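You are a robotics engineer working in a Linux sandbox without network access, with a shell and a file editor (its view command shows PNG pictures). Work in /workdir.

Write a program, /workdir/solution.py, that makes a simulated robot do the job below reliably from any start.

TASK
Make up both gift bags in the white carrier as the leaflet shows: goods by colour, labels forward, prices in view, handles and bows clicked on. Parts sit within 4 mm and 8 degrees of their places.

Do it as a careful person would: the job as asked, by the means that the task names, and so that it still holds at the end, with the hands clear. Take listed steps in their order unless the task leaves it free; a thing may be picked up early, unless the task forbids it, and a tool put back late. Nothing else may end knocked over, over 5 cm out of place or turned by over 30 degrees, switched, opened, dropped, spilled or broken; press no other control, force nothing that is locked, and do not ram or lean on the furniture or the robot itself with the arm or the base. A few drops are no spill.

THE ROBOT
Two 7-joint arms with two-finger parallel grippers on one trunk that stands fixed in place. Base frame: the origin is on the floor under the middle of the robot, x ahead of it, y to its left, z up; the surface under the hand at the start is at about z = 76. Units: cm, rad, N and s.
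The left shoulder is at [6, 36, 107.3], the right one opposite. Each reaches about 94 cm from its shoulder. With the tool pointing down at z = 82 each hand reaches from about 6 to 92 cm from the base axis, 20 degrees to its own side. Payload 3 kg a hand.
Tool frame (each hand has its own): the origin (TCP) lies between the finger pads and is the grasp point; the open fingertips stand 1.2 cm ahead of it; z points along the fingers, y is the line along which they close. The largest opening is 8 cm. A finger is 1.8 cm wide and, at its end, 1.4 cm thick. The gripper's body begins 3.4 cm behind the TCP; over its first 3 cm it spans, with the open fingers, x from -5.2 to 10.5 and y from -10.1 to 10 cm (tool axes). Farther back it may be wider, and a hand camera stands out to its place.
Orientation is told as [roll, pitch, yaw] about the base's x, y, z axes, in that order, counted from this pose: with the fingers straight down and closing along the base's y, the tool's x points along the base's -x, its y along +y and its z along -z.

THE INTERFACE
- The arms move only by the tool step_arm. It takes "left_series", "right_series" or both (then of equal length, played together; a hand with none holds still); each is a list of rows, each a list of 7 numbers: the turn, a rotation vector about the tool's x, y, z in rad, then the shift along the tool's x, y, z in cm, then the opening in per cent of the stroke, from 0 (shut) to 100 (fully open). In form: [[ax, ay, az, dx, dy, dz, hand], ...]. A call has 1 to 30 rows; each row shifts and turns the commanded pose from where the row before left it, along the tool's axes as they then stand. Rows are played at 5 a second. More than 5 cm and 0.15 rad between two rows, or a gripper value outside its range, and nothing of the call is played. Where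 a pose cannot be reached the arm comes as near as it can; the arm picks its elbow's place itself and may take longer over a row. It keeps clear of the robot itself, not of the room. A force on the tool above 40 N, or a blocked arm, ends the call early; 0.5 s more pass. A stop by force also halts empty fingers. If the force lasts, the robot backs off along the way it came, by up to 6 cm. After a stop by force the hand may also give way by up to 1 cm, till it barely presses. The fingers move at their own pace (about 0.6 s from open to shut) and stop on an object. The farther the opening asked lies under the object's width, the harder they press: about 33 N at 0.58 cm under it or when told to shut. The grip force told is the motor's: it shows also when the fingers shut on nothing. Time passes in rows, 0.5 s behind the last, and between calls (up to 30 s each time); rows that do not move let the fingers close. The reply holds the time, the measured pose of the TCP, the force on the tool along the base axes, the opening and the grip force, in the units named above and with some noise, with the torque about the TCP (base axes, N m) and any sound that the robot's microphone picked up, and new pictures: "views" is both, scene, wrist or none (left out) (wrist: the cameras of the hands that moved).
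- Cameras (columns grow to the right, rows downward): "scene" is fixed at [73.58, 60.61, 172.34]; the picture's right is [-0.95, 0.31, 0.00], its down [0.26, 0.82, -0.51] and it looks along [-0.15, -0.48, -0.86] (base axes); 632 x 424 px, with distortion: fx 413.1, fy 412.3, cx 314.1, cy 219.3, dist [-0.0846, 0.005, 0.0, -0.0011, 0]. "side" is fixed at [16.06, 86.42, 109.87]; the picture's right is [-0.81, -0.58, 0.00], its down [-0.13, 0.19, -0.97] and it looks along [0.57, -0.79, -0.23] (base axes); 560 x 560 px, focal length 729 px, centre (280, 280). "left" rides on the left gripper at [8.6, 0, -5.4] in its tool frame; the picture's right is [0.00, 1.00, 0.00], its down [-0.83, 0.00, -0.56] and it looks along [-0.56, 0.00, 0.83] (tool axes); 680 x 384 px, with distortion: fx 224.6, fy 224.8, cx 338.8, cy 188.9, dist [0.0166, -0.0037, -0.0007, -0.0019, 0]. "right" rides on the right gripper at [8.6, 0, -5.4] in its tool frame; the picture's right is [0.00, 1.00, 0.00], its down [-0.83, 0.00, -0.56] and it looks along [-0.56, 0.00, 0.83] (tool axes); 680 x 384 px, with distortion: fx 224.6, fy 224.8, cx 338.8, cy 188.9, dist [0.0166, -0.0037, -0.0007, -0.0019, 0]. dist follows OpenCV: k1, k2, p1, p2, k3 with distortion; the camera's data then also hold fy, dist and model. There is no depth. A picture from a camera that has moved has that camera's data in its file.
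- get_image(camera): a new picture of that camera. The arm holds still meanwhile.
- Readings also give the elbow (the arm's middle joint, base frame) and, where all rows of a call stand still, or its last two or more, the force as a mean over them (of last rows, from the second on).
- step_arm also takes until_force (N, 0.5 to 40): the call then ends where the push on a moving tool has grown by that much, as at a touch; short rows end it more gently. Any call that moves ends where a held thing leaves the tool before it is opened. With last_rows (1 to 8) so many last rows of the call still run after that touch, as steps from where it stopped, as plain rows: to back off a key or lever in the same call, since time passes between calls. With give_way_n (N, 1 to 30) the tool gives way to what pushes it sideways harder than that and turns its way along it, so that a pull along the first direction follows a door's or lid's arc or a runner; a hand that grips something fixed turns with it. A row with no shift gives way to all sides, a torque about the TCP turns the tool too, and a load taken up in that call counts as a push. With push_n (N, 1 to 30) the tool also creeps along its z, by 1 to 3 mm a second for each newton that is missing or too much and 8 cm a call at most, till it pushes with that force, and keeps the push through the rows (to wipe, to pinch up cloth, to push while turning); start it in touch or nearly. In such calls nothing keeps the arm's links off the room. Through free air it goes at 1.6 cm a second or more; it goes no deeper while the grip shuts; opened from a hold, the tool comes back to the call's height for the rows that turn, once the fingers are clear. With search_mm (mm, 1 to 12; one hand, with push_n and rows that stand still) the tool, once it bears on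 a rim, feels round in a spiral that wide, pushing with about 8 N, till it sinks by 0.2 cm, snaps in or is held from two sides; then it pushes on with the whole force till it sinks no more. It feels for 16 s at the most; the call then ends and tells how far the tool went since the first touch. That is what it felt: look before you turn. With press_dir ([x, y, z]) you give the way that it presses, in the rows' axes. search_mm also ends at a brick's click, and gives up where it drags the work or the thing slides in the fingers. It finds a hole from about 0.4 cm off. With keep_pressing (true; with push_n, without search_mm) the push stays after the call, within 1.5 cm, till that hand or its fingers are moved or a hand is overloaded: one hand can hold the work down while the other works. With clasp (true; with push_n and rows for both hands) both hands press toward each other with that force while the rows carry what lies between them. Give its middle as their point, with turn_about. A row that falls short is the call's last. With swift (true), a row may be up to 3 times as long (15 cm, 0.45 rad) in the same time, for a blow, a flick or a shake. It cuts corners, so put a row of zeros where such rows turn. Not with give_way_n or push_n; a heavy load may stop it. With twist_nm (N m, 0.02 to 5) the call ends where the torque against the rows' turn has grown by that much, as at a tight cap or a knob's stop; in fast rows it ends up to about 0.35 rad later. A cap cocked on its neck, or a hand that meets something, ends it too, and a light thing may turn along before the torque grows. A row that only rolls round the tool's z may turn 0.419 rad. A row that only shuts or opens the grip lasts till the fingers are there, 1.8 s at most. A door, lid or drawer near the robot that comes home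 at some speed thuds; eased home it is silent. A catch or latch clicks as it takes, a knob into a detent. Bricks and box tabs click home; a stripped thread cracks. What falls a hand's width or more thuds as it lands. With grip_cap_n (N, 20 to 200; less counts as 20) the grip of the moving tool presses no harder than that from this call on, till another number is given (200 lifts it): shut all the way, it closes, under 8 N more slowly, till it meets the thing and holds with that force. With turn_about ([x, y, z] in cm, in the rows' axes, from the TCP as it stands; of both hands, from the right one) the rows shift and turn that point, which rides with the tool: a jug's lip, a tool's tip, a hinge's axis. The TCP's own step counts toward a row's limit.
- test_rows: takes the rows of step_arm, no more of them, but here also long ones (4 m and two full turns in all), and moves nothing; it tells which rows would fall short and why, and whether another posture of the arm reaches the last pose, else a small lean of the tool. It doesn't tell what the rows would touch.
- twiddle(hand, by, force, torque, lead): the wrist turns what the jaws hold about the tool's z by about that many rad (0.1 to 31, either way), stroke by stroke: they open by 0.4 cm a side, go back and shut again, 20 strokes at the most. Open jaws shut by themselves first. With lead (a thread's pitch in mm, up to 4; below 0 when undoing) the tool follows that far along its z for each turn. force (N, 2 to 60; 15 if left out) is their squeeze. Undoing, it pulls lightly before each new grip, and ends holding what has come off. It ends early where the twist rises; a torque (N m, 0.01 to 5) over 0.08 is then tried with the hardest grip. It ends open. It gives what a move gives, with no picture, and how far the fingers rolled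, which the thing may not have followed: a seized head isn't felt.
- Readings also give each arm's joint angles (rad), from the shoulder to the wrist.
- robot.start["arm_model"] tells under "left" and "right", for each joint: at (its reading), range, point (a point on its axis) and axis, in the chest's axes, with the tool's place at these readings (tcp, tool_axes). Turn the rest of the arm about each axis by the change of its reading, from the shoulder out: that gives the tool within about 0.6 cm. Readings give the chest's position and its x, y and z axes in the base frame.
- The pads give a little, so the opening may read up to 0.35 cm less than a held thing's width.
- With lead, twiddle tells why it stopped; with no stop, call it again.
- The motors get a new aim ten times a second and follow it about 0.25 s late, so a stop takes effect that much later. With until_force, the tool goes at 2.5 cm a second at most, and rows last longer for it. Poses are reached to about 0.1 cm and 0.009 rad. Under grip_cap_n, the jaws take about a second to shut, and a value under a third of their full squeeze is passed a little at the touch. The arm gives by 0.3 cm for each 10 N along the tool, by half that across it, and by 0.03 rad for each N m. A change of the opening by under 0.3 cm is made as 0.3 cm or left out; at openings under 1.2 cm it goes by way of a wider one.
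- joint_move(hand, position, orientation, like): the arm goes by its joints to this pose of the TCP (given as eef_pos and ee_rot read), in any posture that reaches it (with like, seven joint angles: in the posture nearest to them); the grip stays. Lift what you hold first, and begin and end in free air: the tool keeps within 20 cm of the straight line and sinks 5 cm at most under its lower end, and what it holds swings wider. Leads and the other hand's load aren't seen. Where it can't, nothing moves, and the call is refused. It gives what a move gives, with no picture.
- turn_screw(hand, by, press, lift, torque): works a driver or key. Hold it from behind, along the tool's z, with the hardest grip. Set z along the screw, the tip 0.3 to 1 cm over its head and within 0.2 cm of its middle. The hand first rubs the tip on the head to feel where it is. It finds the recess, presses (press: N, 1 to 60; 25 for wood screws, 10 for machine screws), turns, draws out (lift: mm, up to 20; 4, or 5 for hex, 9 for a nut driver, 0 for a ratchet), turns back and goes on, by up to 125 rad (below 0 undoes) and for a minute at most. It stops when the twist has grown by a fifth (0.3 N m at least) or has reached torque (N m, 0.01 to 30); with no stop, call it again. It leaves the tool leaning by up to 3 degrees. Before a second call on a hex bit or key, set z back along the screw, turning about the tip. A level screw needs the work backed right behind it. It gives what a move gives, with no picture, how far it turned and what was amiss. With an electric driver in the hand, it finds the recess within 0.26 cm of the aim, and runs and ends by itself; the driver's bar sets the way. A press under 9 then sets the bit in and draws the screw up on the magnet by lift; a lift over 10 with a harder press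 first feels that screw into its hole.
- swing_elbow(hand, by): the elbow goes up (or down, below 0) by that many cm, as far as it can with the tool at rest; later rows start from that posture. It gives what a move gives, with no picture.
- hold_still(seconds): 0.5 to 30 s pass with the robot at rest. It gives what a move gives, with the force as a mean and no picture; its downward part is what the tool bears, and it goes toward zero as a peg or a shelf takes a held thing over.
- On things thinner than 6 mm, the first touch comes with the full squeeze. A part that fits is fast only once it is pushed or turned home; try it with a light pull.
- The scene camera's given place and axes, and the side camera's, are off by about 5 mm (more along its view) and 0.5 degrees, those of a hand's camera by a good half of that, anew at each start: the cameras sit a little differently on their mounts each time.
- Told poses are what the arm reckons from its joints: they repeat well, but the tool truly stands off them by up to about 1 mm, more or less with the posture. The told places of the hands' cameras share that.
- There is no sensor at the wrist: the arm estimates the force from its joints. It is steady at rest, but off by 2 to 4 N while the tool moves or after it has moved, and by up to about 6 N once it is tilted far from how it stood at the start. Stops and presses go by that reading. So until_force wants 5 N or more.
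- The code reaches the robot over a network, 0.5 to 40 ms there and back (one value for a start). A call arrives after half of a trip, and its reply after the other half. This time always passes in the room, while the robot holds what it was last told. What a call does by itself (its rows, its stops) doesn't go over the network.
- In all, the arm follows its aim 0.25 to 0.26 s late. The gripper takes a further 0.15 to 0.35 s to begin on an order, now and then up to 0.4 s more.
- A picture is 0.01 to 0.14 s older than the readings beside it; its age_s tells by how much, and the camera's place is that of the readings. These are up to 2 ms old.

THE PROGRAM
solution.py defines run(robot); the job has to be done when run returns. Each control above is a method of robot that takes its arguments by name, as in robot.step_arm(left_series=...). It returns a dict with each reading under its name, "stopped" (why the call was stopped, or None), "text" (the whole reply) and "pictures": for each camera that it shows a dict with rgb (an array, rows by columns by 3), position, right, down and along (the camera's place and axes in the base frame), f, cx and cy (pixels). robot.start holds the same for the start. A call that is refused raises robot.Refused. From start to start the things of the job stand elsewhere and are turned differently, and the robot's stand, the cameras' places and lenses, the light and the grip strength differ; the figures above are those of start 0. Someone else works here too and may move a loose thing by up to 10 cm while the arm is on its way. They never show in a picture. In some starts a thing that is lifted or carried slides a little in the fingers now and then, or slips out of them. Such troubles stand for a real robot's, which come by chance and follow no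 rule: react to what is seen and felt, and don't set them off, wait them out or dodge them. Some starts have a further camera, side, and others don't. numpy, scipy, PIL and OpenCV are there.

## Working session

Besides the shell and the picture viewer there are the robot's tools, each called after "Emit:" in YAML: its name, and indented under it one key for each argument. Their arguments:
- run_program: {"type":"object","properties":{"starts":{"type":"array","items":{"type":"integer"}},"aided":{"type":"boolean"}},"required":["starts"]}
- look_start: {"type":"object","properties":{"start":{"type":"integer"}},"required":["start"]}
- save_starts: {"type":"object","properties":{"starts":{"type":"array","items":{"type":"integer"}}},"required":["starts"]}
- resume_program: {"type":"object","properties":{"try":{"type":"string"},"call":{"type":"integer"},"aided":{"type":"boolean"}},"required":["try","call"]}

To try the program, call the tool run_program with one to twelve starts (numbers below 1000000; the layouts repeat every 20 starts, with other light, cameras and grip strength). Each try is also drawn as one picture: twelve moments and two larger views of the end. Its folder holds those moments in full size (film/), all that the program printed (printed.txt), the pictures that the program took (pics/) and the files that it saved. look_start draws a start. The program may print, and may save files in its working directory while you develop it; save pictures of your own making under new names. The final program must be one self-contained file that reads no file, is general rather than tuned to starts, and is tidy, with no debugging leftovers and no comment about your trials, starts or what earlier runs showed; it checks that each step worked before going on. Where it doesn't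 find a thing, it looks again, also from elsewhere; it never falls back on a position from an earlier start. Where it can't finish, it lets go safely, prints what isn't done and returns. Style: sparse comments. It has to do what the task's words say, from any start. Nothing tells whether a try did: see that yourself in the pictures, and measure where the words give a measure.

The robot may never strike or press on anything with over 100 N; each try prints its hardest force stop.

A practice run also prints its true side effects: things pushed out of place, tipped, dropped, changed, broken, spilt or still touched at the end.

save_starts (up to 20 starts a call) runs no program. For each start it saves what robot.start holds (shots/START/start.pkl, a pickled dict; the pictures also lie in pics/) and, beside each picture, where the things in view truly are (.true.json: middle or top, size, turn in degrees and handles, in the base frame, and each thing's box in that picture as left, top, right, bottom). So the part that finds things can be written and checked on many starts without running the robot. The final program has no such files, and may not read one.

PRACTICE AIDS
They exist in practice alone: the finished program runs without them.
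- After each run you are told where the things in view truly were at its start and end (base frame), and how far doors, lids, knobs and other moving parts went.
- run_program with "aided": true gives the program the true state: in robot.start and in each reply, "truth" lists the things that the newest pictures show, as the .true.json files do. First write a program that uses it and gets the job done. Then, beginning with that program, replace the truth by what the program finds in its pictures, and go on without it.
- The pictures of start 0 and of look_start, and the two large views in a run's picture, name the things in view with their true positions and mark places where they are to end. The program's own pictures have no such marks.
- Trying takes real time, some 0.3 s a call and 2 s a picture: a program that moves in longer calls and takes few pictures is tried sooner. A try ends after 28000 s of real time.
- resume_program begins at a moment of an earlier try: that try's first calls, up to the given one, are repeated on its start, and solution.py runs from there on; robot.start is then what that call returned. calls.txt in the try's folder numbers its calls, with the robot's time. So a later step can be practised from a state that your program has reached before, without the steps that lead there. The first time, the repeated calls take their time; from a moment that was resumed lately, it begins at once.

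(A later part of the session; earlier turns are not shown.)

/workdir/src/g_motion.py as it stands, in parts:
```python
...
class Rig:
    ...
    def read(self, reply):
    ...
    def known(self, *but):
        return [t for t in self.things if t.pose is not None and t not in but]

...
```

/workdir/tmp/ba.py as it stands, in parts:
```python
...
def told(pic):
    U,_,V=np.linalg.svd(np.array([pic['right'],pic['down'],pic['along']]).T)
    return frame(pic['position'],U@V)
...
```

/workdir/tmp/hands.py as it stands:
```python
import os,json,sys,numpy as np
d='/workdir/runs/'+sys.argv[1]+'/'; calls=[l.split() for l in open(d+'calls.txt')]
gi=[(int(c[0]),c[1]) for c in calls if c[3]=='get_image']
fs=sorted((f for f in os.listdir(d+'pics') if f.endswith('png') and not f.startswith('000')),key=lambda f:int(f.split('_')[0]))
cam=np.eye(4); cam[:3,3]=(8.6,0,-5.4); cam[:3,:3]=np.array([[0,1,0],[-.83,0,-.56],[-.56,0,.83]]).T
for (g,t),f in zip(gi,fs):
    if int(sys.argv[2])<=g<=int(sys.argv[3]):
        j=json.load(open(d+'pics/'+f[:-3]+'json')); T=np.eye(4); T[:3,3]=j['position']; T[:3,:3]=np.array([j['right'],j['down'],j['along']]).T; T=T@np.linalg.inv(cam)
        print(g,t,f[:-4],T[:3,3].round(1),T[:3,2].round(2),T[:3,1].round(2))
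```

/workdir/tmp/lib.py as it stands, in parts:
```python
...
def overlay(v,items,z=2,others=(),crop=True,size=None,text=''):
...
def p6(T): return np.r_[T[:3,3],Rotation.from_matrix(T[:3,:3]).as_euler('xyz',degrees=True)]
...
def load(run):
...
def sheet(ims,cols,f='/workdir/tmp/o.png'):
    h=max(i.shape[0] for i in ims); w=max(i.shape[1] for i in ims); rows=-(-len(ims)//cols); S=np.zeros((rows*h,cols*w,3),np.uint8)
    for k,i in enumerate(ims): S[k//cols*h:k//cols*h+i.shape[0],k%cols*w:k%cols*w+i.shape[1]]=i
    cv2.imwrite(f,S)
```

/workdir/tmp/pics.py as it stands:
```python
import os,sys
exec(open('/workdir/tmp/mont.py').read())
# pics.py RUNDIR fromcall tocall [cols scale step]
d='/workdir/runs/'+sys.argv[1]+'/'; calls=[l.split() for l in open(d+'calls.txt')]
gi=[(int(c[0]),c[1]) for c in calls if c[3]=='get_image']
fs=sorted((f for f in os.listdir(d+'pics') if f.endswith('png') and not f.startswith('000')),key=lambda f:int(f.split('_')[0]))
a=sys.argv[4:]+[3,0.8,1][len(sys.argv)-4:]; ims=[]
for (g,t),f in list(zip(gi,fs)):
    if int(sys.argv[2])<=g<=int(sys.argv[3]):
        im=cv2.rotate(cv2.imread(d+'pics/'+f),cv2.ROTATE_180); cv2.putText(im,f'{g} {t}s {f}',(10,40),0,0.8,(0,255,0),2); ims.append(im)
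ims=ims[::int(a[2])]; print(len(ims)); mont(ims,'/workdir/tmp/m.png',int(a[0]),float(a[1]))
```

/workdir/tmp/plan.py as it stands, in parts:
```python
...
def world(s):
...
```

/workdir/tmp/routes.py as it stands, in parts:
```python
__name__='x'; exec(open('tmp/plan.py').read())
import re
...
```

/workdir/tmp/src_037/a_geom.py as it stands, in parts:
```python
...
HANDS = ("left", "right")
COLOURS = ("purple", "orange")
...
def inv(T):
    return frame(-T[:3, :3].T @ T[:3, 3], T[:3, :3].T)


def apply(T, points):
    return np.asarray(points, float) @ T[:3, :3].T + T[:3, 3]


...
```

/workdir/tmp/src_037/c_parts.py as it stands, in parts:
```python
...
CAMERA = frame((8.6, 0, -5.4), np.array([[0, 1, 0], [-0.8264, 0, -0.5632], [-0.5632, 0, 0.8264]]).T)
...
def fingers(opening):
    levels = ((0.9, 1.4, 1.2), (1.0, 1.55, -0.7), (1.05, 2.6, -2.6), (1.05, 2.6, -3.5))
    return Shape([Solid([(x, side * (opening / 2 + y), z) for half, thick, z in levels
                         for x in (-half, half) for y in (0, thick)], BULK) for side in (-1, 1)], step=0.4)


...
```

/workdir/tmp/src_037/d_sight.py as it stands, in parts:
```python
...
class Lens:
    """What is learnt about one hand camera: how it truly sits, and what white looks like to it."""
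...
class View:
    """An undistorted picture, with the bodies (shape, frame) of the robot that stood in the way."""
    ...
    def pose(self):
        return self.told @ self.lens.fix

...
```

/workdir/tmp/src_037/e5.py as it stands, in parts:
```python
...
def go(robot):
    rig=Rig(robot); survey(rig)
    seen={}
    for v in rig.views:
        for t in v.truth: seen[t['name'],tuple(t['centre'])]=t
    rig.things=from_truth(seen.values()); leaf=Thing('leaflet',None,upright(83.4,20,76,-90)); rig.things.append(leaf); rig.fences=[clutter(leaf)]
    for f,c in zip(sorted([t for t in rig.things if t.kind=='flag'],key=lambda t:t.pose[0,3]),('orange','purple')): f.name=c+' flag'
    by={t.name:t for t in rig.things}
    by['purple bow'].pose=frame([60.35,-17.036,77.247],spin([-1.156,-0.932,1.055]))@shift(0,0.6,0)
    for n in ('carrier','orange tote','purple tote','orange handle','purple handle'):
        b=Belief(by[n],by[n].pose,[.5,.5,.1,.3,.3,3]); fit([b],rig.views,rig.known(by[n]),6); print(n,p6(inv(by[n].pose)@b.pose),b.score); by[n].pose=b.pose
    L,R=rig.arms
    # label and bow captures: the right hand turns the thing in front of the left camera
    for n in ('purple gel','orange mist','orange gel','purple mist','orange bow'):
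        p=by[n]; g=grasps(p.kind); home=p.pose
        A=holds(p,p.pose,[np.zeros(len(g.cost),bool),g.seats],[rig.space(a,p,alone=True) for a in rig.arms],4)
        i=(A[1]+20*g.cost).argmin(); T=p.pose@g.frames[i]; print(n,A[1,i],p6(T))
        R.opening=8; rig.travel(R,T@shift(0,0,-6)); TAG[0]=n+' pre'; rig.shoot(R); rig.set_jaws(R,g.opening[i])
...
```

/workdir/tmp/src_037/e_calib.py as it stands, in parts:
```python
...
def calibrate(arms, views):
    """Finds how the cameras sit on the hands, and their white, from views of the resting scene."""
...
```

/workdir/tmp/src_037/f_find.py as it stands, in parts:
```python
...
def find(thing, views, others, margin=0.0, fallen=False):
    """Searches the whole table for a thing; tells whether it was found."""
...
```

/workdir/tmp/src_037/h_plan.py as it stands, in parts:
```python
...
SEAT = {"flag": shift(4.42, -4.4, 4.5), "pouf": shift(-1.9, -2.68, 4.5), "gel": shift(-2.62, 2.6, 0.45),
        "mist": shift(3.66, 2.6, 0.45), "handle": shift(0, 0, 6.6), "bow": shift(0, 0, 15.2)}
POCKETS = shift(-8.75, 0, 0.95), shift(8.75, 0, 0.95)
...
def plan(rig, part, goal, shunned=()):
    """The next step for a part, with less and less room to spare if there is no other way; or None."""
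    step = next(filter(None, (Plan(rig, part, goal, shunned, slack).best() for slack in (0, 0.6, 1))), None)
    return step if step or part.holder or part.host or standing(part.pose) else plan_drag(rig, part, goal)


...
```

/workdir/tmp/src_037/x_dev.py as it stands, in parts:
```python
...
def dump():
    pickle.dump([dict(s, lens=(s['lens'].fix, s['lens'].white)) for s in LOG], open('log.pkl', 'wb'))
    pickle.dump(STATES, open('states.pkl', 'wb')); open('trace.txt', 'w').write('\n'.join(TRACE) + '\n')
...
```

```bash
cd /workdir && cat src/f_find.py src/i_look.py src/j_track.py
```

```text
# ---------------------------------------------------------------- finding things anywhere on the table

AREA = np.array([(46, -64, TABLE + 0.2), (100, 64, TABLE + 21)])
VOXEL = 0.4
UPRIGHT, TUMBLED = (1, 1, 0.4, 0.3, 0.3, 10), (1, 1, 0.6, 10, 10, 10)


def on_plane(view, image, origin, across, down, size):
    """The picture laid out on a grid of points, with zero for those that the camera can't see."""
    H = view.K @ inv(view.pose)[:3] @ np.array([(*across, 0), (*down, 0), (*origin, 1)]).T
    laid = cv2.warpPerspective(image, H, size, flags=cv2.INTER_LINEAR | cv2.WARP_INVERSE_MAP)
    if H[2, 2] + min(0, H[2, 0] * size[0]) + min(0, H[2, 1] * size[1]) < 0:
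        laid[H[2, 0] * np.arange(size[0]) + H[2, 1] * np.arange(size[1])[:, None] + H[2, 2] < 0] = 0
    return laid


def best_views(thing, pose, views, count=8):
    """The views that show most of a thing."""
    points = apply(pose, thing.shape.corners[::max(1, len(thing.shape.corners) // 12)])
    worth = np.array([v.shows(points).mean() / apart(v.pose, frame(points.mean(0)))[0] for v in views])
    return [views[i] for i in np.argsort(-worth)[:count] if worth[i] > 0]


def refined(thing, pose, views, others, spread, reach=10):
    """The belief that a guessed pose leads to."""
    trial = Thing(thing.kind, thing.colour, pose)
    belief = Belief(trial, frame(trial.middle), spread)
    near = [t for t in others if np.linalg.norm(t.middle - trial.middle) < t.shape.radius + 22]
    views = best_views(thing, pose, views)
    if views:
        fit([belief], views, near, reach)
    return belief


def find_printed(thing, views, others):
    """The most likely belief about an upright thing whose flat print faces the robot."""
    level, yaws, step = {"leaflet": (TABLE, range(-18, 19, 6), 1.5), "carrier": (TABLE, range(-19, 20, 2), 0.5),
                         "flag": (TABLE + 0.8, range(-24, 25, 12), 0.5)}[thing.kind]
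    own = thing.prints[0]
    small = cv2.resize(own.image, None, fx=0.5, fy=0.5, interpolation=cv2.INTER_AREA)
    m, span = own.MARGIN, int(62 / own.step / 2)
    corner = own.points[m:m + 2, m:m + 2].mean((0, 1))
    across, down = 2 * (own.points[m, m + 1] - own.points[m, m]), 2 * (own.points[m + 1, m] - own.points[m, m])
    size = small.shape[1] + 2 * span, small.shape[0] + 2
    frames = [upright(x, 0, level, yaw - 90) for yaw in yaws for x in np.arange(50, 98, step)]
    scores = np.zeros((len(frames), 2 * span + 1))
    for view in views:
        image = cv2.GaussianBlur(view.pale, (0, 0), 1)
        for score, T in zip(scores, frames):
            if apply(inv(T), view.pose[:3, 3])[1] < corner[1] - 4:
                laid = on_plane(view, image, apply(T, corner - span * across - down), T[:3, :3] @ across, T[:3, :3] @ down, size)
                score += np.maximum(cv2.matchTemplate(laid, small, cv2.TM_CCOEFF_NORMED).max(0), 0) ** 4
    best = zip(*np.unravel_index(np.argsort(-scores, None)[:2000], scores.shape))
    poses = [frames[i] @ frame((j - span) * across) for i, j in best]
    poses = [T for T in poses if all(apart(T, t.pose)[0] > 2.5 for t in others if t.kind == thing.kind)]
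    spread = (1, 1, 0.1, 0.3, 3 if thing.kind == "flag" else 0.3, 6)
    beliefs = [refined(thing, T, views, others, spread) for T in distinct(poses, (0, 0, 0), 12 if thing.kind == "flag" else 3, 2.5)]
    for belief in beliefs:
        belief.score = sum(own.likeness(belief.pose, v) for v in views) / np.linalg.norm(stripes(own.image, 11))
    return max(beliefs, key=lambda b: b.score, default=None)


def covered(view, bodies):
    mask = np.zeros(view.size[::-1], np.uint8)
    mask[-26:] = 1
    for shape, T in bodies:
        for solid in shape.solids:
            corners = apply(T, solid.corners)
            if solid.look != CLEAR and apply(inv(view.pose), corners)[:, 2].min() > 0.5:
                cv2.fillConvexPoly(mask, cv2.convexHull(view.project(corners).round().astype(np.int32)), 1)
    return cv2.dilate(mask, np.ones((5, 5)))


def occupancy(colour, views, others):
    """For each voxel over the table that no other thing fills, the share of the views in which it has this colour."""
    nx, ny, nz = ((AREA[1] - AREA[0]) / VOXEL).astype(int)
    sums = np.zeros((nz, nx, ny, 2), np.float32)
    for view in views:
        rgb = view.rgb
        own, rival = (cv2.dilate(tint(rgb, c), np.ones((2, 2))) for c in sorted(COLOURS, key=colour.__ne__))
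        free = 1 - covered(view, [*view.screens, *((t.shape, t.pose) for t in others if t.colour)])
        image = np.dstack([own * free, (1 - 0.7 * rival) * free]).astype(np.float32)
        for k in range(nz):
            sums[k] += on_plane(view, image, AREA[0] + k * VOXEL * EZ, VOXEL * EY, VOXEL * EX, (ny, nx))
    volume = np.moveaxis(sums[..., 0] / (sums[..., 1] + 0.6), 0, -1)
    cells = np.argwhere(volume > 0.15)
    for other in others:
        local = apply(inv(other.pose), AREA[0] + VOXEL * cells)
        near = np.nonzero(((local > other.shape.low - 0.4) & (local < other.shape.high + 0.4)).all(1))[0]
        volume[tuple(cells[near[other.shape.gap(local[near]) < (0.3 if other.colour else 0)]].T)] = 0
    return volume


@lru_cache(None)
def rests(kind):
    """The ways a part can stand, and those it can lie: its frames on a support."""
    lying = {"tote": [], "bow": [turn(EY, roll) @ turn(EX, tilt) @ turn(EZ, face) for roll in (-20, 0, 20)
                                 for tilt in (60, 82, 104) for face in (0, 180)]}.get(kind, [turn(EX, 90)])
    yaws = range(0, 360, {"tote": 6, "handle": 6}.get(kind, 15))
    return [[turn(EZ, yaw) @ shift(0, 0, -apply(tilt, SHAPES[kind].corners)[:, 2].min()) @ tilt for tilt in tilts for yaw in yaws]
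            for tilts in ([np.eye(4)], lying) if tilts]


@lru_cache(None)
def probes(kind):
    """Points that must have the part's colour, the first being its anchor, and points round it that should not."""
    shape, random = SHAPES[kind], np.random.default_rng(0)
    tinted = Shape([s for s in shape.solids if s.look == TINT])
    anchor, lowest = {"handle": ((0, 0, 16.1), 4), "tote": ((0, -5.2, 9.1), 8),
                      "gel": ((0, 0, 15.4), 10.5)}.get(kind, ((0, 0, 4.5), -1))
    points = random.uniform((*shape.low[:2] - 2, lowest), shape.high + 2, (30000, 3))
    gap = tinted.gap(points)
    return np.vstack([anchor, points[(gap > -0.4) & (gap < -0.05)][:120]]), points[(gap > 0.4) & (gap < 1)][:120]


def guesses(kind, frames, volume, anyhow=False):
    """Poses, sorted by how well the part fills a patch of its colour and no more; at the frames' heights, or anyhow."""
    core, shell = probes(kind)
    pad, poses, scores = 55, [], []
    wide = np.ascontiguousarray(np.pad(volume ** 2, pad))
    strides, wide = np.array(wide.strides) // wide.itemsize, wide.ravel()
    spots = [np.argwhere(layer > 0.45) for layer in np.moveaxis(volume, 2, 0)]
    fullest = np.c_[np.unravel_index(np.argsort(-volume, None)[:2500], volume.shape)]
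    for T in frames:
        anchor = apply(T, core[0])
        inner, outer = (np.round((apply(T, p) - anchor) / VOXEL).astype(int) @ strides for p in (core, shell))
        heights = anchor[2] + np.array([0, 0.4, 0.8] + [-0.4, 1.3] * (kind == "bow")) - (AREA[0, 2] - TABLE)
        cells = fullest if anyhow else np.vstack([np.c_[spots[k], np.full(len(spots[k]), k)]
                                                  for k in np.unique(np.round(heights / VOXEL).astype(int))])
        at = (cells + pad) @ strides
        for count in (16, None):
            score = wide[at[:, None] + inner[:count]].mean(1) - 0.5 * wide[at[:, None] + outer[:count]].mean(1)
            order = np.argsort(-score)[:300 if anyhow else 1500]
            cells, at, score = cells[order], at[order], score[order]
        peaks = range(2) if anyhow else np.sort(np.unique(cells[:, :2] // 5, axis=0, return_index=True)[1])[:12]
        poses += [moved(T, AREA[0] + VOXEL * cells[i] - anchor) for i in peaks]
        scores += list(score[peaks])
    return [poses[i] for i in np.argsort(scores)[::-1]]


def distinct(poses, middle, count, far, wide=180):
    """The first poses that differ from each other by a distance or an angle."""
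    poses, kept = np.array(poses).reshape(-1, 4, 4), []
    while len(poses) and len(kept) < count:
        kept.append(poses[0])
        away = np.linalg.norm((poses - poses[0]) @ np.r_[middle, 1], axis=1)
        poses = poses[(away > far) | (np.einsum("nij,ij->n", poses[:, :3, :3], poses[0, :3, :3]) < 1 + 2 * np.cos(np.radians(wide)))]
    return kept


def tumbled(kind, volume):
    """Likely poses of a part that has fallen and may lean on anything, the best first."""
    (core, shell), random, found = probes(kind), np.random.default_rng(0), []
    turns = [frame((0, 0, 0), R) for R in Rotation.random(3000, random_state=0).as_matrix()]
    points, weights = np.vstack([core, shell]) - core[0], np.r_[[1 / len(core)] * len(core), [-0.5 / len(shell)] * len(shell)]
    for T in distinct(guesses(kind, turns, volume, True), core[0], 30, 1.5, 20):
        R, place = T[:3, :3], apply(T, core[0])
        for size in (1, 0.8, 0.6, 0.45, 0.3, 0.2):
            steps = np.vstack([np.zeros(6), random.normal(size=(120, 6)) * size])
            Rs, places = Rotation.from_rotvec(0.12 * steps[:, 3:]).as_matrix() @ R, place + 0.3 * steps[:, :3]
            cells = (Rs @ points.T + places[..., None] - AREA[0][:, None]) / VOXEL
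            scores = map_coordinates(volume, cells.swapaxes(0, 1), order=1) ** 2 @ weights
            R, place = Rs[scores.argmax()], places[scores.argmax()]
        found.append((scores.max(), frame(place - R @ core[0], R)))
    return [T for _, T in sorted(found, key=lambda f: -f[0]) if apply(T, SHAPES[kind].corners)[:, 2].min() > TABLE - 1.2]


def find_tinted(thing, views, others, fallen):
    """The most likely belief about a coloured part, wherever it stands or lies."""
    volume, middle = occupancy(thing.colour, views, others), thing.shape.middle
    families = [guesses(thing.kind, frames, volume) for frames in rests(thing.kind)]
    odd = distinct(tumbled(thing.kind, volume), middle, 6, 1.5, 15) if fallen else []
    refine = lambda poses: [refined(thing, T, views, others, spread_for(thing, T)) for T in poses]
    firsts = (8, 1.5, 15) if thing.kind == "tote" else (3, 2.5)
    best = max(refine(odd + [T for poses in families for T in distinct(poses, middle, *firsts)]),
               key=lambda b: (b.support > 40, b.score + 0.2 * (standing(b.pose) and thing.kind != "bow")), default=None)
    if best and thing.kind == "bow":
        near = [[T for T in poses if np.linalg.norm(apply(T - best.pose, middle)) < 2] for poses in families]
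        best = max([best] + refine(distinct(near[0], middle, 2, 9, 25) + distinct(near[1], middle, 12, 9, 25)), key=lambda b: b.score)
    for angle in {"bow": (180, 180), "tote": (180,), "gel": (90, 45, -45)}.get(thing.kind, ()) if best else ():
        best = max([best] + refine([best.pose @ turn(EZ, angle)]), key=lambda b: b.score)
    return best


def standing(pose):
    return pose[2, 2] > 0.98


def spread_for(thing, pose):
    return UPRIGHT if standing(pose) and thing.kind != "bow" else TUMBLED


def greenness(rgb):
    r, g, b = np.moveaxis(np.log(np.maximum(rgb, 0) + 0.03), -1, 0)
    return ramp(g - r, 0.03, 0.15) * ramp(g - b, 0.1, 0.3)


def face_evidence(thing, pose, views, bodies):
    """How well the views bear out which way a part faces."""
    if thing.kind == "pouf":
        leaf = apply(pose, LEAF)
        return sum(greenness(sample(v.rgb, v.project(leaf)[None])[0]) @ v.shows(leaf, bodies) for v in views) / 2
    return sum(p.likeness(pose, v, bodies, 4) for v in views for p in thing.prints)


def orient(thing, views, others):
    """Turns a bottle or pouf about its own axis to where its label or leaf shows, if it does."""
    views, bodies = best_views(thing, thing.pose, views, 6), [(t.shape, t.pose) for t in others if t.colour]
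    if thing.kind == "pouf":
        turns = [turn(EZ, a) @ shift(0, 0, 4.5) @ turn(EY, b) @ shift(0, 0, -4.5) for a in (0, 180)
                 for b in ((0,) if standing(thing.pose) else (0, 180))]
    else:
        turns = [turn(EZ, a) for a in range(0, 360, 6)]
    evidence = np.array([face_evidence(thing, thing.pose @ T, views, bodies) for T in turns])
    thing.faced = evidence.max() > 2
    if thing.faced:
        thing.put(thing.pose @ turns[evidence.argmax()])


SURE = {"leaflet": 0.8, "carrier": 0.6, "flag": 0.4, "tote": 0.35, "gel": 0.27, "mist": 0.3, "pouf": 0.62, "handle": 0.4, "bow": 0.42}


def find(thing, views, others, margin=0.0, fallen=False):
    """Searches the whole table for a thing; tells whether it was found."""
    belief = find_tinted(thing, views, others, fallen) if thing.colour else find_printed(thing, views, others)
    if belief is None or belief.score < SURE[thing.kind] + margin or belief.support < 40:
        return False
    thing.put(belief.pose)
    thing.adrift = False
    if thing.kind == "mist" and not standing(thing.pose):
        thing.put(thing.pose @ turn(EZ, heading(thing.pose[2, :2]) - 90))
        thing.faced = False
    elif thing.kind in ("gel", "mist", "pouf"):
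        orient(thing, views, others)
        thing.put(refined(thing, thing.pose, views, others, spread_for(thing, thing.pose), 6).pose)
    if standing(thing.pose) and thing.pose[0, 1] * {"handle": 1, "mist": -(not thing.faced)}.get(thing.kind, 0) < 0:
        thing.put(thing.pose @ turn(EZ, 180))
    return True


def find_stand(kind, held, slots, views, others):
    """The board that things stand in, from where they are and where its slots lie."""
    stand = Thing(kind)
    poses = [upright(*t.pose[:2, 3], TABLE, heading(t.pose[:3, 0])) @ inv(slot) for t in held for slot in slots]
    best = max((refined(stand, T, views, others, (1, 1, 0.1, 0.3, 0.3, 4), 12) for T in poses), key=lambda b: b.score, default=None)
    stand.pose = best.pose if best and best.score > 0.5 else None
    return stand


def colours_shown(leaflet, views):
    """The colours of the left and the right bag in the leaflet's first panel."""
    patch = [[(u + du, 0, 20 + dv) for du in (-1, 0, 1) for dv in (-1, 0, 1)] for u in (-16.5, -10.7)]
    points = apply(leaflet.pose @ turn(EX, -14), patch).reshape(-1, 3)
    lead = 0
    for view in views:
        rgb = sample(view.rgb, view.project(points)[None])[0]
        lead += ((tint(rgb, COLOURS[0]) - tint(rgb, COLOURS[1])) * view.shows(points)) @ np.repeat((1, -1), 9)
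    return COLOURS if lead >= 0 else COLOURS[::-1]


# ---------------------------------------------------------------- choosing where to look from

# Eye, target and roll of the left camera's first round of the table; the right one's is its mirror image.
ROUND = [((44, 52, 105), (72, 32, 78), 0), ((62, 46, 113), (70, 36, 76), 0), ((37, 26, 100), (75, 28, 81), 0),
         ((66, 22, 114), (72, 29, 76), 30), ((46, 4, 104), (72, 26, 79), 0), ((62, 8, 112), (71, 8, 76), 0),
         ((43, 16, 103), (70, -6, 78), 0), ((56, 34, 116), (70, 14, 78), -50)]


@lru_cache(None)
def stations(distance):
    """Tool frames round a target at the origin, and the directions of their cameras from it."""
    frames, toward = [], []
    for azimuth, elevation in itertools.product(range(0, 360, 15), (8, 22, 36, 52, 70)):
        way = (turn(EZ, azimuth) @ turn(EY, -elevation))[:3, 0]
        for scale, roll, raised in itertools.product((1, 1.35, 1.8), (0, 180), (0, 18)):
            frames.append(facing(way * distance * scale, (0, 0, 0), roll, raised))
            toward.append(way * scale)
    return np.array(frames), np.array(toward)


def viewpoints(rig, arm, points, subjects, wish, distance, space):
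    """Free tool frames and postures from which the camera sees the points; the wish rates directions to the eye."""
    frames, ways = stations(distance)
    cost = wish(unit(ways)) + 2 * (np.linalg.norm(ways, axis=1) - 1)
    frames = shift(*points.mean(0)) @ frames
    wrists = frames[:, :3, 3] - 20.7 * frames[:, :3, 2]
    room = np.minimum(space.ball_room(wrists), space.ball_room((wrists + 2 * frames[:, :3, 3]) / 3) + 3)
    cost[(np.linalg.norm(wrists - SHOULDER[arm.name], axis=1) > 79) | (frames[:, 2, 2] > 0.2) | (room < 2)] = np.inf
    index = np.argsort(cost)[:min(300, np.isfinite(cost).sum())]
    if not len(index):
        return []
    q, ok = postures(arm.name, frames[index], 0.1)
    cost = cost[index] + strain(q) + 0.12 * np.linalg.norm(q - arm.joints, axis=1)
    cost[~ok | (space.arm_room(q) < 2)] = np.inf
    bodies = [(t.shape, t.pose) for t in rig.known(*subjects)] + arm.other.bodies()
    found = []
    for i in np.argsort(cost)[:np.isfinite(cost).sum()]:
        T = frames[index[i]]
        if len(found) > 2 and cost[i] >= found[2][0]:
            break
        room = space.hand_room(T, 8)
        if room > 1.7:
            eye = T @ CAMERA
            local, hidden = apply(inv(eye), points), np.zeros(len(points), bool)
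            for shape, pose in (*bodies, (fingers(8), T)):
                hidden |= shape.hides(pose, eye[:3, 3], points, 0.2)
            hidden |= (np.abs(local[:, :2]) > local[:, 2:] * (1.4, 0.75)).any(1)
            if hidden.mean() < 0.7:
                found = sorted(found + [(cost[i] + 5 * hidden.mean() + 3 - room, T, q[i])], key=lambda f: f[0])
    return [f[1:] for f in found[:3]]


def glances(rig, arm, points, subjects, count, distance=17, wish=None, taken=(), also=()):
    """Pictures of the points from places that differ from each other and from those of the views taken."""
    views, space = [], rig.space(arm, also=also)
    arm.opening = 8.0
    for _ in range(count):
        used = [unit(v.pose[:3, 3] - points.mean(0)) for v in (*taken, *views)]
        rate = lambda ways: (wish(ways) if wish else 0) + sum((4 * np.clip(ways @ u, 0, 1) ** 2 for u in used), 0 * ways[:, 0])
        if any(rig.reach(arm, *spot) for spot in viewpoints(rig, arm, points, subjects, rate, distance, space)):
            views.append(rig.shoot(arm))
    return views


def from_aside(ways):
    return 3 * ways[:, 2] ** 2


def from_above(ways):
    return 6 * (ways[:, 2] - 0.7) ** 2


def dots(thing, low=-np.inf, high=np.inf):
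    """A few points spread over a thing, between two heights of its own."""
    skin = thing.shape.skin
    skin = skin[(skin[:, 2] >= low) & (skin[:, 2] <= high)]
    return apply(thing.pose, skin[::max(1, len(skin) // 40)])


def clutter(leaflet):
    """The crowded ends of the table, which the leaflet stands among."""
    zones = [((86, 100), (-24, 20), (0, 33)), ((79, 88), (-28, -19), (0, 12)), ((78, 92), (5, 30), (0, 32)),
             ((70, 80), (7, 22), (0, 9)), ((-40, -21), (3, 20), (0, 32))]
    return Thing("clutter", None, leaflet.pose, Shape([box(*zone) for zone in zones], step=2.5))


def circuit(rig, lift=0):
    """A round of pictures, taken from above and in front of anything that may stand on the table."""
    views, arms = [], [arm for arm in rig.arms if not arm.load]
    if rig.known():
        rig.withdraw()
    for arm in arms:
        if arm.pose[0, 3] > 42:
            rig.must(rig.slide(arm, moved(arm.aim, (0, 0, max(0, 113 - arm.aim[2, 3]))), 20))
    with rig.wary([box((49, 110), (-80, 70), (TABLE, 97.5)), box((78, 110), (-80, 70), (TABLE, 109))]):
        rig.park(arms[-1])
        for arm in arms:
            mirror, arm.opening = np.array([1, arm.side, 1]), 8.0
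            for eye, target, roll in ROUND:
                if rig.reach(arm, facing(np.add(eye, (0, 2 * lift, lift)) * mirror, target * mirror, roll * arm.side)):
                    views.append(rig.shoot(arm))
            rig.park(arm)
    return views


def take_stock(rig):
    """Calibrates the cameras and finds the things of the job, the plainest first, with a second round if one is missed."""
    wanted = [Thing(kind) for kind in ("leaflet", "carrier", "flag", "flag")]
    wanted += [Thing(kind, colour) for kind in ("tote", "mist", "gel", "pouf", "handle", "bow") for colour in COLOURS]
    rig.things, rig.overview = wanted, circuit(rig)
    calibrate(rig.arms, rig.overview)
    for lift, margin in ((0, 0.17), (0, 0.16), (0, 0.08), (0, 0), (3, 0)):
        missed = [t for t in wanted if t.pose is None]
        if missed and lift:
            rig.overview += circuit(rig, lift)
        for thing in missed:
            find(thing, rig.overview, rig.known(), margin)
    for kind, held, slots in (("tray", "flag", FLAG_SLOTS), ("board", "handle", HANDLE_SLOTS)):
        rig.things.append(find_stand(kind, [t for t in rig.known() if t.kind == held], slots, rig.overview, rig.known()))
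    survey_table(rig)


def survey_table(rig):
    """Notes the table's front edge, and its crowded ends."""
    rig.fences = [clutter(t) for t in rig.known() if t.kind == "leaflet"]
    xs = np.arange(42.0, 70)
    level = np.isfinite(ground(rig, np.array([(x, y, TABLE) for x in xs for y in range(-20, 21, 2)]))).reshape(len(xs), -1)
    rig.brink = xs[np.argmax(level.mean(1) > 0.5)]


# ---------------------------------------------------------------- keeping track of things

# How far (cm, degrees) a thing may be off, along and about the table's axes, or the tool's if it is held.
RESTING, LYING, SHIFTED = (0.25, 0.25, 0.1, 0.3, 0.3, 1.5), (0.25, 0.25, 0.2, 2, 2, 2), (1, 1, 0.05, 0.3, 0.3, 6)
GRIPPED, SLIPPED, RELEASED = (0.2, 0.1, 0.2, 1.2, 2, 2), (1, 0.2, 1, 3, 15, 6), (0.2, 0.2, 0.15, 2, 2, 2.5)
GLANCED, SPONGY = (0.12, 0.12, 0.05, 0.2, 0.2, 0.4), (0.3, 0.3, 0.3, 3, 3, 3)
# The outline of a held pouf tells less about how it is turned than the fingers do.
ROUNDED, SLID = (0.2, 0.1, 0.2, 0.8, 0.8, 1.2), (1, 0.2, 1, 0.8, 0.8, 1.2)
# The least share of its edges that pictures bear out for a thing that is where it is thought to be.
SEEN = {"leaflet": 0.3, "carrier": 0.62, "tote": 0.42, "flag": 0.5, "pouf": 0.5, "gel": 0.33, "mist": 0.38,
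        "handle": 0.42, "bow": 0.3}


def levelled(pose):
    return upright(*pose[:3, 3], heading(pose[:3, 0]))


def slips(part):
    """Poses that a part may have slid or swung to between the fingers: the likely ones, and the others."""
    tool = part.holder.pose
    sag = unit(tool[2, :3] * (-1, 0, -1))
    likely, others = ([frame(far * sag) @ turn(EY, side * angle) for far in (0, 1, 2) for angle in angles for side in (1, -1)]
                      for angles in ((14, 32), (48, 64, 80)))
    likely += [frame(sag), frame(2 * sag), turn(EX, 16), turn(EX, -16)]
    others += [turn(EX, a) @ turn(EY, b) for a in (-32, -16, 16, 32) for b in (-32, -14, 14, 32)]
    return [[tool @ move @ part.holder.grip for move in moves] for moves in (likely, others)]


def track(thing, views, others, spread=None):
    """The belief that a thing has stayed put, unless a wider search explains the views clearly better."""
    held = thing.holder is not None
    anchor = thing.holder.pose if held else frame(thing.middle)
    if spread is None and held:
        spread = {"bow": SPONGY, "pouf": ROUNDED}.get(thing.kind, GRIPPED)
    elif spread is None:
        spread = RESTING if spread_for(thing, thing.pose) is UPRIGHT else LYING

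    def trial(spread, start, reach):
        belief = Belief(thing, anchor, spread, start)
        fit([belief], views, others, reach)
        return belief

    if spread is GLANCED:
        return trial(spread, thing.pose, 8)
    wide, ample = (SLID, 0.5) if thing.kind == "pouf" else (SLIPPED, max(0.48, SEEN.get(thing.kind, 0) + 0.12))
    stayed, rivals = trial(spread, thing.pose, 8), [trial(wide if held else SHIFTED, thing.pose, 20)]
    for poses, enough in zip(slips(thing), (ample, SEEN[thing.kind])) if held else ():
        if max(b.score for b in (stayed, *rivals)) < enough:
            rivals += [trial(SLIPPED, T, 14) for T in poses]
    if thing.kind == "pouf" and thing.host and stayed.score < SEEN["pouf"]:
        rivals += [trial(TUMBLED, thing.pose @ shift(0, 0, 1.5) @ turn(EX, -a) @ shift(0, 0, -1.5), 14) for a in (20, 35)]
    best = max(rivals, key=lambda b: b.score)
    return trial(spread, best.pose, 8) if best.score > stayed.score + 0.08 and best.support > stayed.support else stayed


def measure(things, views, others, spreads=None):
    """Updates things that the same views show, above all with respect to each other; returns those that are missed."""
    beliefs = []
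    for thing, spread in zip(things, spreads or [None] * len(things)):
        beliefs.append(track(thing, views, others + [t for t in things if t is not thing], spread))
    if len(beliefs) > 1:
        fit(beliefs, views, others, 5, 0.1)
    missed = []
    for belief in beliefs[::-1]:
        thing = belief.thing
        held, crowded = (0.55, 0.75) if thing.kind == "tote" else (0.85, 1)
        thing.clarity = belief.score / SEEN[thing.kind] / (held if thing.holder else crowded if len(thing.guests) > 1 else 1)
        if thing.clarity >= 1:
            thing.put(belief.pose)
        if thing.clarity < 1 and belief.support > 20 * belief.score or belief.support < 5:
            missed.append(thing)
    return missed[::-1]


def sharpen(bow, handle, views, others):
    """Sets a held bow by its clip alone, since the ribbon is too vague to aim by."""
    solids = bow.shape.solids
    clip = Thing("bow", bow.colour, bow.pose, Shape(solids[:3] + [Solid(s.corners, BULK) for s in solids[3:]]))
    beliefs = [Belief(clip, bow.pose @ shift(0, 0, 1), (0.25, 0.25, 0.25, 0.7, 0.7, 0.7), bow.pose @ shift(0, y, 0))
               for y in (0, -0.3, 0.3)]
    for belief in beliefs:
        fit([belief], views, others + [handle], 8)
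    best = max(beliefs, key=lambda b: b.score)
    if best.score > 0.45:
        bow.put(best.pose)


def offset(part, goal):
    """How far (cm, degrees) a part's middle is from where it would be at the goal."""
    middle = frame(SHAPES[part.kind].middle)
    return apart(part.pose @ middle, goal @ middle)


def within(part, goal, far, wide):
    return np.less(offset(part, goal), (far, wide)).all()


def family(thing):
    return [thing] + [member for guest in thing.guests for member in family(guest)]


def audit(rig, views, wanted):
    """Checks on all that lies about, and searches for what has gone; tells whether the wanted thing is accounted for."""
    stands, moves, found = [t for t in rig.known() if t.kind in ("tray", "board")], [np.eye(4)], True
    for thing in rig.known(*stands):
        if thing is wanted or not (thing.holder or thing.host):
            before, others = thing.pose, rig.known(*family(thing))
            shown = best_views(thing, before, views)
            missed = thing.adrift or (measure([thing], shown, others) if shown else thing is wanted)
            if missed and not find(thing, views, others, fallen=True) and thing is wanted:
                found = bool(shown) and not thing.adrift and thing.clarity > 0.7
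            if not within(thing, before, 2, 180):
                thing.lodge(None)
                moves.append(levelled(thing.pose) @ inv(levelled(before)))
    for stand in stands:
        poses = [upright(*T[:2, 3], TABLE, heading(T[:3, 0])) for T in np.array(moves) @ stand.pose]
        stand.pose = max((refined(stand, T, views, rig.known(stand), SHIFTED) for T in poses), key=lambda b: b.score).pose
    return found
```

```bash
cd /workdir && python tmp/hands.py 037_start219 470 510; python tmp/pics.py 037_start219 478 497 3 0.7; sed -n 1,60p src/d_sight.py; cat runs/037_start219/pics/481_left.json 2>/dev/null | head -c 900
```

```text
470 1064.9 519_left [76.1  3.6 99.7] [-0.   -0.07 -1.  ] [ 1.    0.01 -0.  ]
472 1069.6 521_left [78.2  3.6 97.2] [ 0.24 -0.   -0.97] [ 0. -1.  0.]
475 1080.3 525_left [70.6 -6.  96.4] [ 0.31  0.53 -0.79] [-0.87  0.5  -0.  ]
477 1084.4 527_left [ 48.1   3.6 105.4] [ 0.34  0.   -0.94] [-0.01  1.   -0.  ]
479 1088.0 529_left [ 73.   14.9 105.9] [ 0.1  -0.36 -0.93] [ 0.96  0.27 -0.  ]
481 1091.3 531_left [ 77.5   4.5 100.5] [ 0.   -0.07 -1.  ] [1.   0.01 0.  ]
483 1096.2 533_left [79.6  4.3 98. ] [ 0.25 -0.01 -0.97] [ 0.   -1.    0.01]
486 1106.1 536_left [ 61.2 -12.1  94.1] [ 0.39  0.39 -0.83] [-0.71  0.71 -0.  ]
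488 1112.5 538_left [ 74.2  16.  106.8] [ 0.1  -0.36 -0.93] [0.96 0.26 0.  ]
490 1118.4 540_left [ 61.2 -12.1  94.1] [ 0.4   0.39 -0.83] [-0.71  0.7  -0.  ]
495 1133.9 546_left [76.1  3.6 99.8] [ 0.   -0.07 -1.  ] [1. 0. 0.]
497 1138.6 548_left [78.1  3.5 97.3] [ 0.25  0.   -0.97] [ 0.01 -1.    0.  ]
500 1149.1 551_left [70.7 -6.  96.5] [ 0.3   0.53 -0.79] [-0.87  0.5  -0.  ]
502 1153.2 553_left [ 48.1   3.5 105.4] [ 0.34 -0.   -0.94] [-0.01  1.   -0.  ]
504 1156.8 555_left [ 73.1  14.9 106. ] [ 0.1  -0.36 -0.92] [ 0.96  0.26 -0.  ]
506 1160.0 557_left [ 77.5   4.4 100.6] [ 0.   -0.07 -1.  ] [1.   0.01 0.  ]
508 1164.9 559_left [79.6  4.3 98.1] [ 0.24 -0.   -0.97] [ 0. -1.  0.]
8


# ---------------------------------------------------------------- pictures

def ramp(x, low, high):
    return np.clip((x - low) / (high - low), 0, 1)


def tint(rgb, colour):
    """How surely white-balanced pixels have this colour, from 0 to 1."""
    r, g, b = np.moveaxis(np.log(np.maximum(rgb, 0) + 0.03), -1, 0)
    if colour == "purple":
        return ramp(b - g, 0.08, 0.3) * ramp(b - r, -0.15, 0.0)
    return ramp(r - b, 0.55, 1.0) * ramp(g - b, 0.05, 0.2) * ramp(r - g, 0.2, 0.35)


def sample(image, pixels):
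    flat = pixels.reshape(-1, pixels.shape[-2], 2).astype(np.float32)
    values = cv2.remap(image, flat, None, cv2.INTER_LINEAR, borderMode=cv2.BORDER_REPLICATE)
    return values.reshape(pixels.shape[:-1] + image.shape[2:])


class Lens:
    """What is learnt about one hand camera: how it truly sits, and what white looks like to it."""

    def __init__(self):
        self.fix, self.white = np.eye(4), np.array([200, 180, 160], np.float32)


class View:
    """An undistorted picture, with the bodies (shape, frame) of the robot that stood in the way."""

    def __init__(self, picture, lens, screens):
        self.K = np.array([[picture["f"], 0, picture["cx"]], [0, picture.get("fy", picture["f"]), picture["cy"]], [0, 0, 1]])
        self.size = np.array(picture["rgb"].shape[1::-1])
        maps = cv2.initUndistortRectifyMap(self.K, np.array(picture.get("dist", np.zeros(5))), None, self.K,
                                           tuple(self.size), cv2.CV_32FC1)
        self.raw = cv2.remap(picture["rgb"], *maps, cv2.INTER_CUBIC, borderMode=cv2.BORDER_REPLICATE)
        U, _, V = np.linalg.svd(np.array([picture["right"], picture["down"], picture["along"]]).T)
        self.told, self.lens, self.screens = frame(picture["position"], U @ V), lens, screens

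    @property
    def pose(self):
        return self.told @ self.lens.fix

    @property
    def rgb(self):
        return self.raw / self.lens.white

    @property
    def pale(self):
        return np.minimum.reduce(cv2.split(self.rgb))

    def project(self, points):
        local = apply(inv(self.pose), points)
        return local[..., :2] / np.maximum(local[..., 2:], 1e-3) * np.diag(self.K)[:2] + self.K[:2, 2]

    def rays(self, pixels):
        return unit(np.concatenate([(pixels - self.K[:2, 2]) / np.diag(self.K)[:2], np.ones_like(pixels[..., :1])], -1))

{"position": [77.2, 13.18, 105.2], "right": [1.0, -0.0051, 0.0058], "down": [-0.0077, -0.7872, 0.6167], "along": [0.0014, -0.6167, -0.7873], "f": 224.6, "cx": 338.8, "cy": 188.9, "fy": 224.8, "dist": [0.0166, -0.0037, -0.0007, -0.0019, 0], "model": "radial", "age_s": 0.039}
```

View /workdir/tmp/m.png

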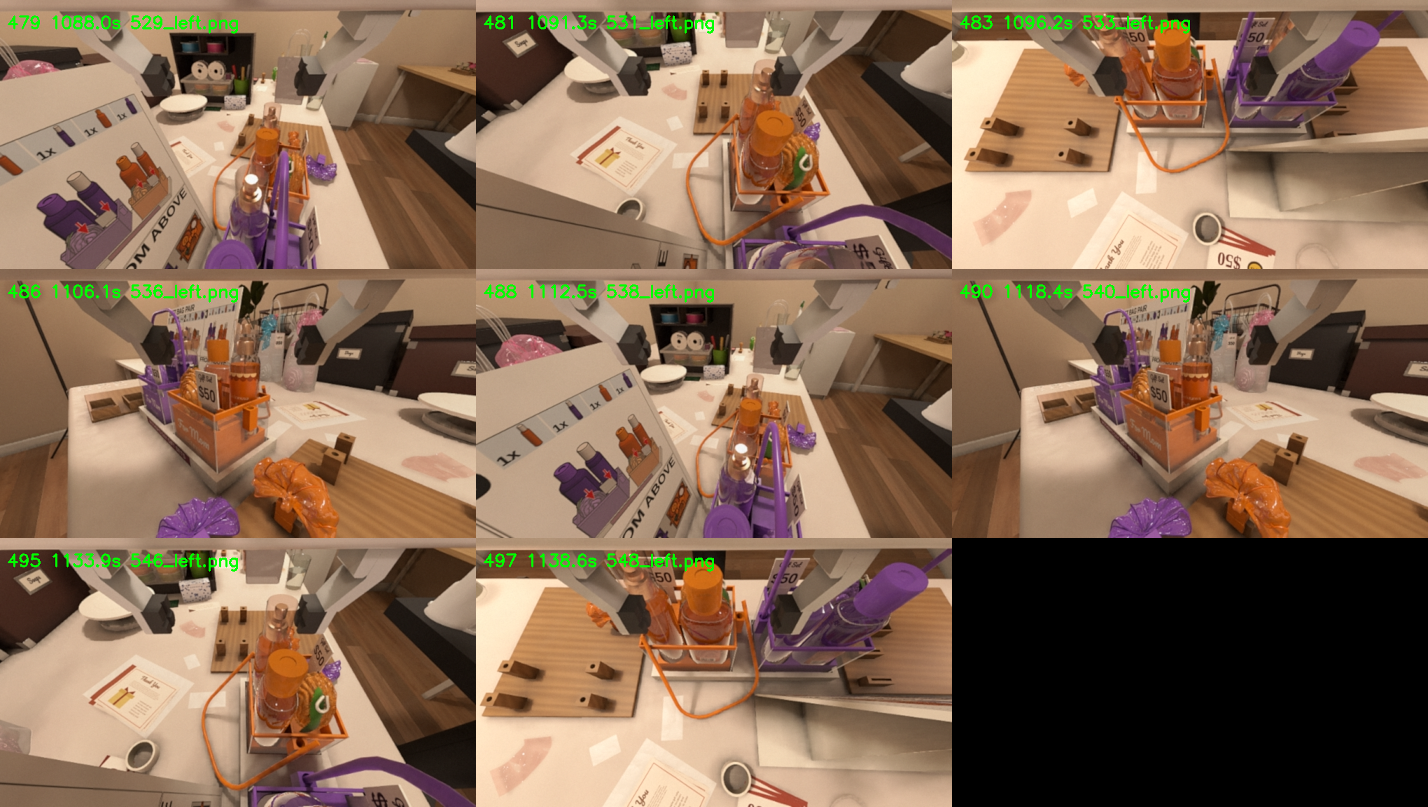

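```bash
cd /workdir && cat > tmp/h219.py <<'EOF'
import json
__name__='x'
exec(open('tmp/plan.py').read())
def finalviews(run,nums):
    V=[]; L={h:Lens() for h in HANDS}
    for n in nums:
        f=glob.glob(f'runs/{run}/pics/{n:03d}_*.png')[0]; h=f.split('_')[-1][:-4]; j=json.load(open(f[:-3]+'json')); j['rgb']=cv2.imread(f)[...,::-1].copy()
        v=View(j,L[h],[]); v.screens=[(fingers(8),v.told@inv(CAMERA))]; v.id=n; v.hand=h; V.append(v)
    return V,L
def late(s,upto):
    rig,by=world(s)
    for k in ('tote','flag','pouf','gel','mist','handle','bow'):
        for c in (('orange','purple') if k in('tote','flag','pouf') else COLOURS):
            p=by[c+' '+k]; goal=by['carrier'].pose@POCKETS[COLOURS.index(c)] if k=='tote' else by[c+(' handle' if k=='bow' else ' tote')].pose@SEAT[k]
            if p.name==upto: return rig,by,p,goal
            p.pose=goal
if len(sys.argv)>1 and sys.argv[1]=='find':
    rig,by,p,goal=late(19,'orange handle')
    V,L=finalviews('037_start219',[519,521,525,527,529,531,533,536,538])
    L['left'].white=np.float32(np.median(V[1].raw[150:200,400:500].reshape(-1,3),0)); print(L['left'].white, by['carrier'].pose[:3,3])
    print(find(p,V,rig.known(p),fallen=True),p6(p.pose),p.middle)
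    pickle.dump(p.pose,open('tmp/h219.pkl','wb'))
    sheet([overlay(v,[(p.shape,p.pose)],size=400) for v in (V[0],V[1],V[4])],3)
    print(apply(p.pose,[(7.1,0,0),(7.1,0,11.6),(0,0,16.1),(-7.1,0,11.6),(-7.1,0,0)]))
EOF
python tmp/h219.py find
```

```text
[177. 131.  94.] [69.  9. 76.]
False [ 80.3 -23.5  76.8   0.    0.  -90. ] [ 80.3  -23.5   84.99]
[[ 80.3 -30.6  76.8]
 [ 80.3 -30.6  88.4]
 [ 80.3 -23.5  92.9]
 [ 80.3 -16.4  88.4]
 [ 80.3 -16.4  76.8]]
```

```bash
cd /workdir && cat src/e_calib.py | head -60
```

```text
# ---------------------------------------------------------------- calibrating a hand camera on the scene itself

def features(view):
    grey = cv2.createCLAHE(2, (6, 4)).apply(cv2.cvtColor(view.raw, cv2.COLOR_RGB2GRAY))
    keys, marks = cv2.SIFT_create(1200, contrastThreshold=0.02, enable_precise_upscale=True).detectAndCompute(grey, None)
    if len(keys) < 10:
        return np.zeros((0, 3)), np.zeros((0, 128))
    rays = view.rays(np.array([k.pt for k in keys]))
    free = view.shows(apply(view.pose, 60 * rays), grow=0.3)
    return rays[free], np.sqrt(marks / marks.sum(1, keepdims=True))[free]


def skew(A, B, a, b):
    """By how many pixels paired rays of two cameras miss each other."""
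    a, b = np.einsum("nij,nj->ni", A[:, :3, :3], a), np.einsum("nij,nj->ni", B[:, :3, :3], b)
    base = unit(B[:, :3, 3] - A[:, :3, 3])
    across, other = np.cross(base, a), np.cross(base, b)
    return 224 * (across * b).sum(1) / np.sqrt((across ** 2).sum(1) + (other ** 2).sum(1) + 1e-6)


def calibrate(arms, views):
    """Finds how the cameras sit on the hands, and their white, from views of the resting scene."""
    found, told = [features(v) for v in views], np.array([v.told for v in views])
    which, pairs = np.array([int(v.lens is arms[1].lens) for v in views]), []
    for i, j in itertools.combinations(range(len(views)), 2):
        if min(len(found[i][0]), len(found[j][0])) < 10 or apart(told[i], told[j])[0] < 2:
            continue
        alike = found[i][1] @ found[j][1].T
        best, gaps = alike.argmax(1), np.sqrt(np.maximum(2 - 2 * np.partition(alike, -2, 1)[:, -2:], 0))
        sure = np.nonzero((gaps[:, 1] < 0.8 * gaps[:, 0]) & (alike.argmax(0)[best] == np.arange(len(best))))[0]
        a, b = found[i][0][sure], found[j][0][best[sure]]
        near = np.abs(skew(told[[i] * len(a)], told[[j] * len(a)], a, b)) < 8
        if near.sum() >= 8 and near.mean() > 0.4:
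            pairs.append(np.c_[np.tile((i, j), (near.sum(), 1)), a[near], b[near]])
    pairs = np.vstack(pairs)
    first, second, spread = pairs[:, 0].astype(int), pairs[:, 1].astype(int), np.tile([0.3] * 3 + [0.005] * 3, 2)

    def misses(x):
        cameras = told @ np.array([twist(x[:6]), twist(x[6:])])[which]
        return np.r_[skew(cameras[first], cameras[second], pairs[:, 2:5], pairs[:, 5:]), 0.3 * x / spread]

    x = np.zeros(12)
    for scale in (2, 0.4):
        x = least_squares(misses, x, loss="cauchy", f_scale=scale, x_scale=spread).x
    cloth = np.array([(a, b, TABLE) for a in range(60, 90) for b in range(-50, 50, 2)], float)
    for arm, fix in zip(arms, x.reshape(2, 6)):
        arm.lens.fix = twist(fix)
        colours = np.vstack([sample(v.raw, v.project(cloth)[None])[0][v.shows(cloth)] for v in views if v.lens is arm.lens])
        level = colours.min(1)
        arm.lens.white = np.median(colours[level >= np.percentile(level, 65)], 0).astype(np.float32)
```

```bash
cd /workdir && python - <<'EOF'
s=open('tmp/h219.py').read()
s=s.replace("""    V,L=finalviews('037_start219',[519,521,525,527,529,531,533,536,538])
    L['left'].white=np.float32(np.median(V[1].raw[150:200,400:500].reshape(-1,3),0)); print(L['left'].white, by['carrier'].pose[:3,3])
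""","""    nums=sorted(int(os.path.basename(f).split('_')[0]) for f in glob.glob('runs/037_start219/pics/*.png') if '/000_' not in f)
    V,L=finalviews('037_start219',nums[:16]+[n for n in nums if 470<n<=538])
    for a in rig.arms: a.lens=L[a.name]
    calibrate(rig.arms,V[:16]); V=V[16:]; print([v.id for v in V])
""").replace("(V[0],V[1],V[4])","(V[-9],V[-8],V[-5])")
open('tmp/h219.py','w').write(s)
EOF
python tmp/h219.py find
```

```text
[471, 473, 475, 477, 481, 483, 485, 488, 490, 493, 495, 498, 501, 503, 505, 507, 510, 512, 514, 519, 521, 525, 527, 529, 531, 533, 536, 538]
True [ 70.77   1.17  87.86 136.3    0.24 114.2 ] [75.94  3.47 81.93]
[[67.86  7.64 87.83]
 [75.18 10.9  79.44]
 [80.93  5.68 76.22]
 [81.   -2.05 79.5 ]
 [73.68 -5.31 87.89]]
```

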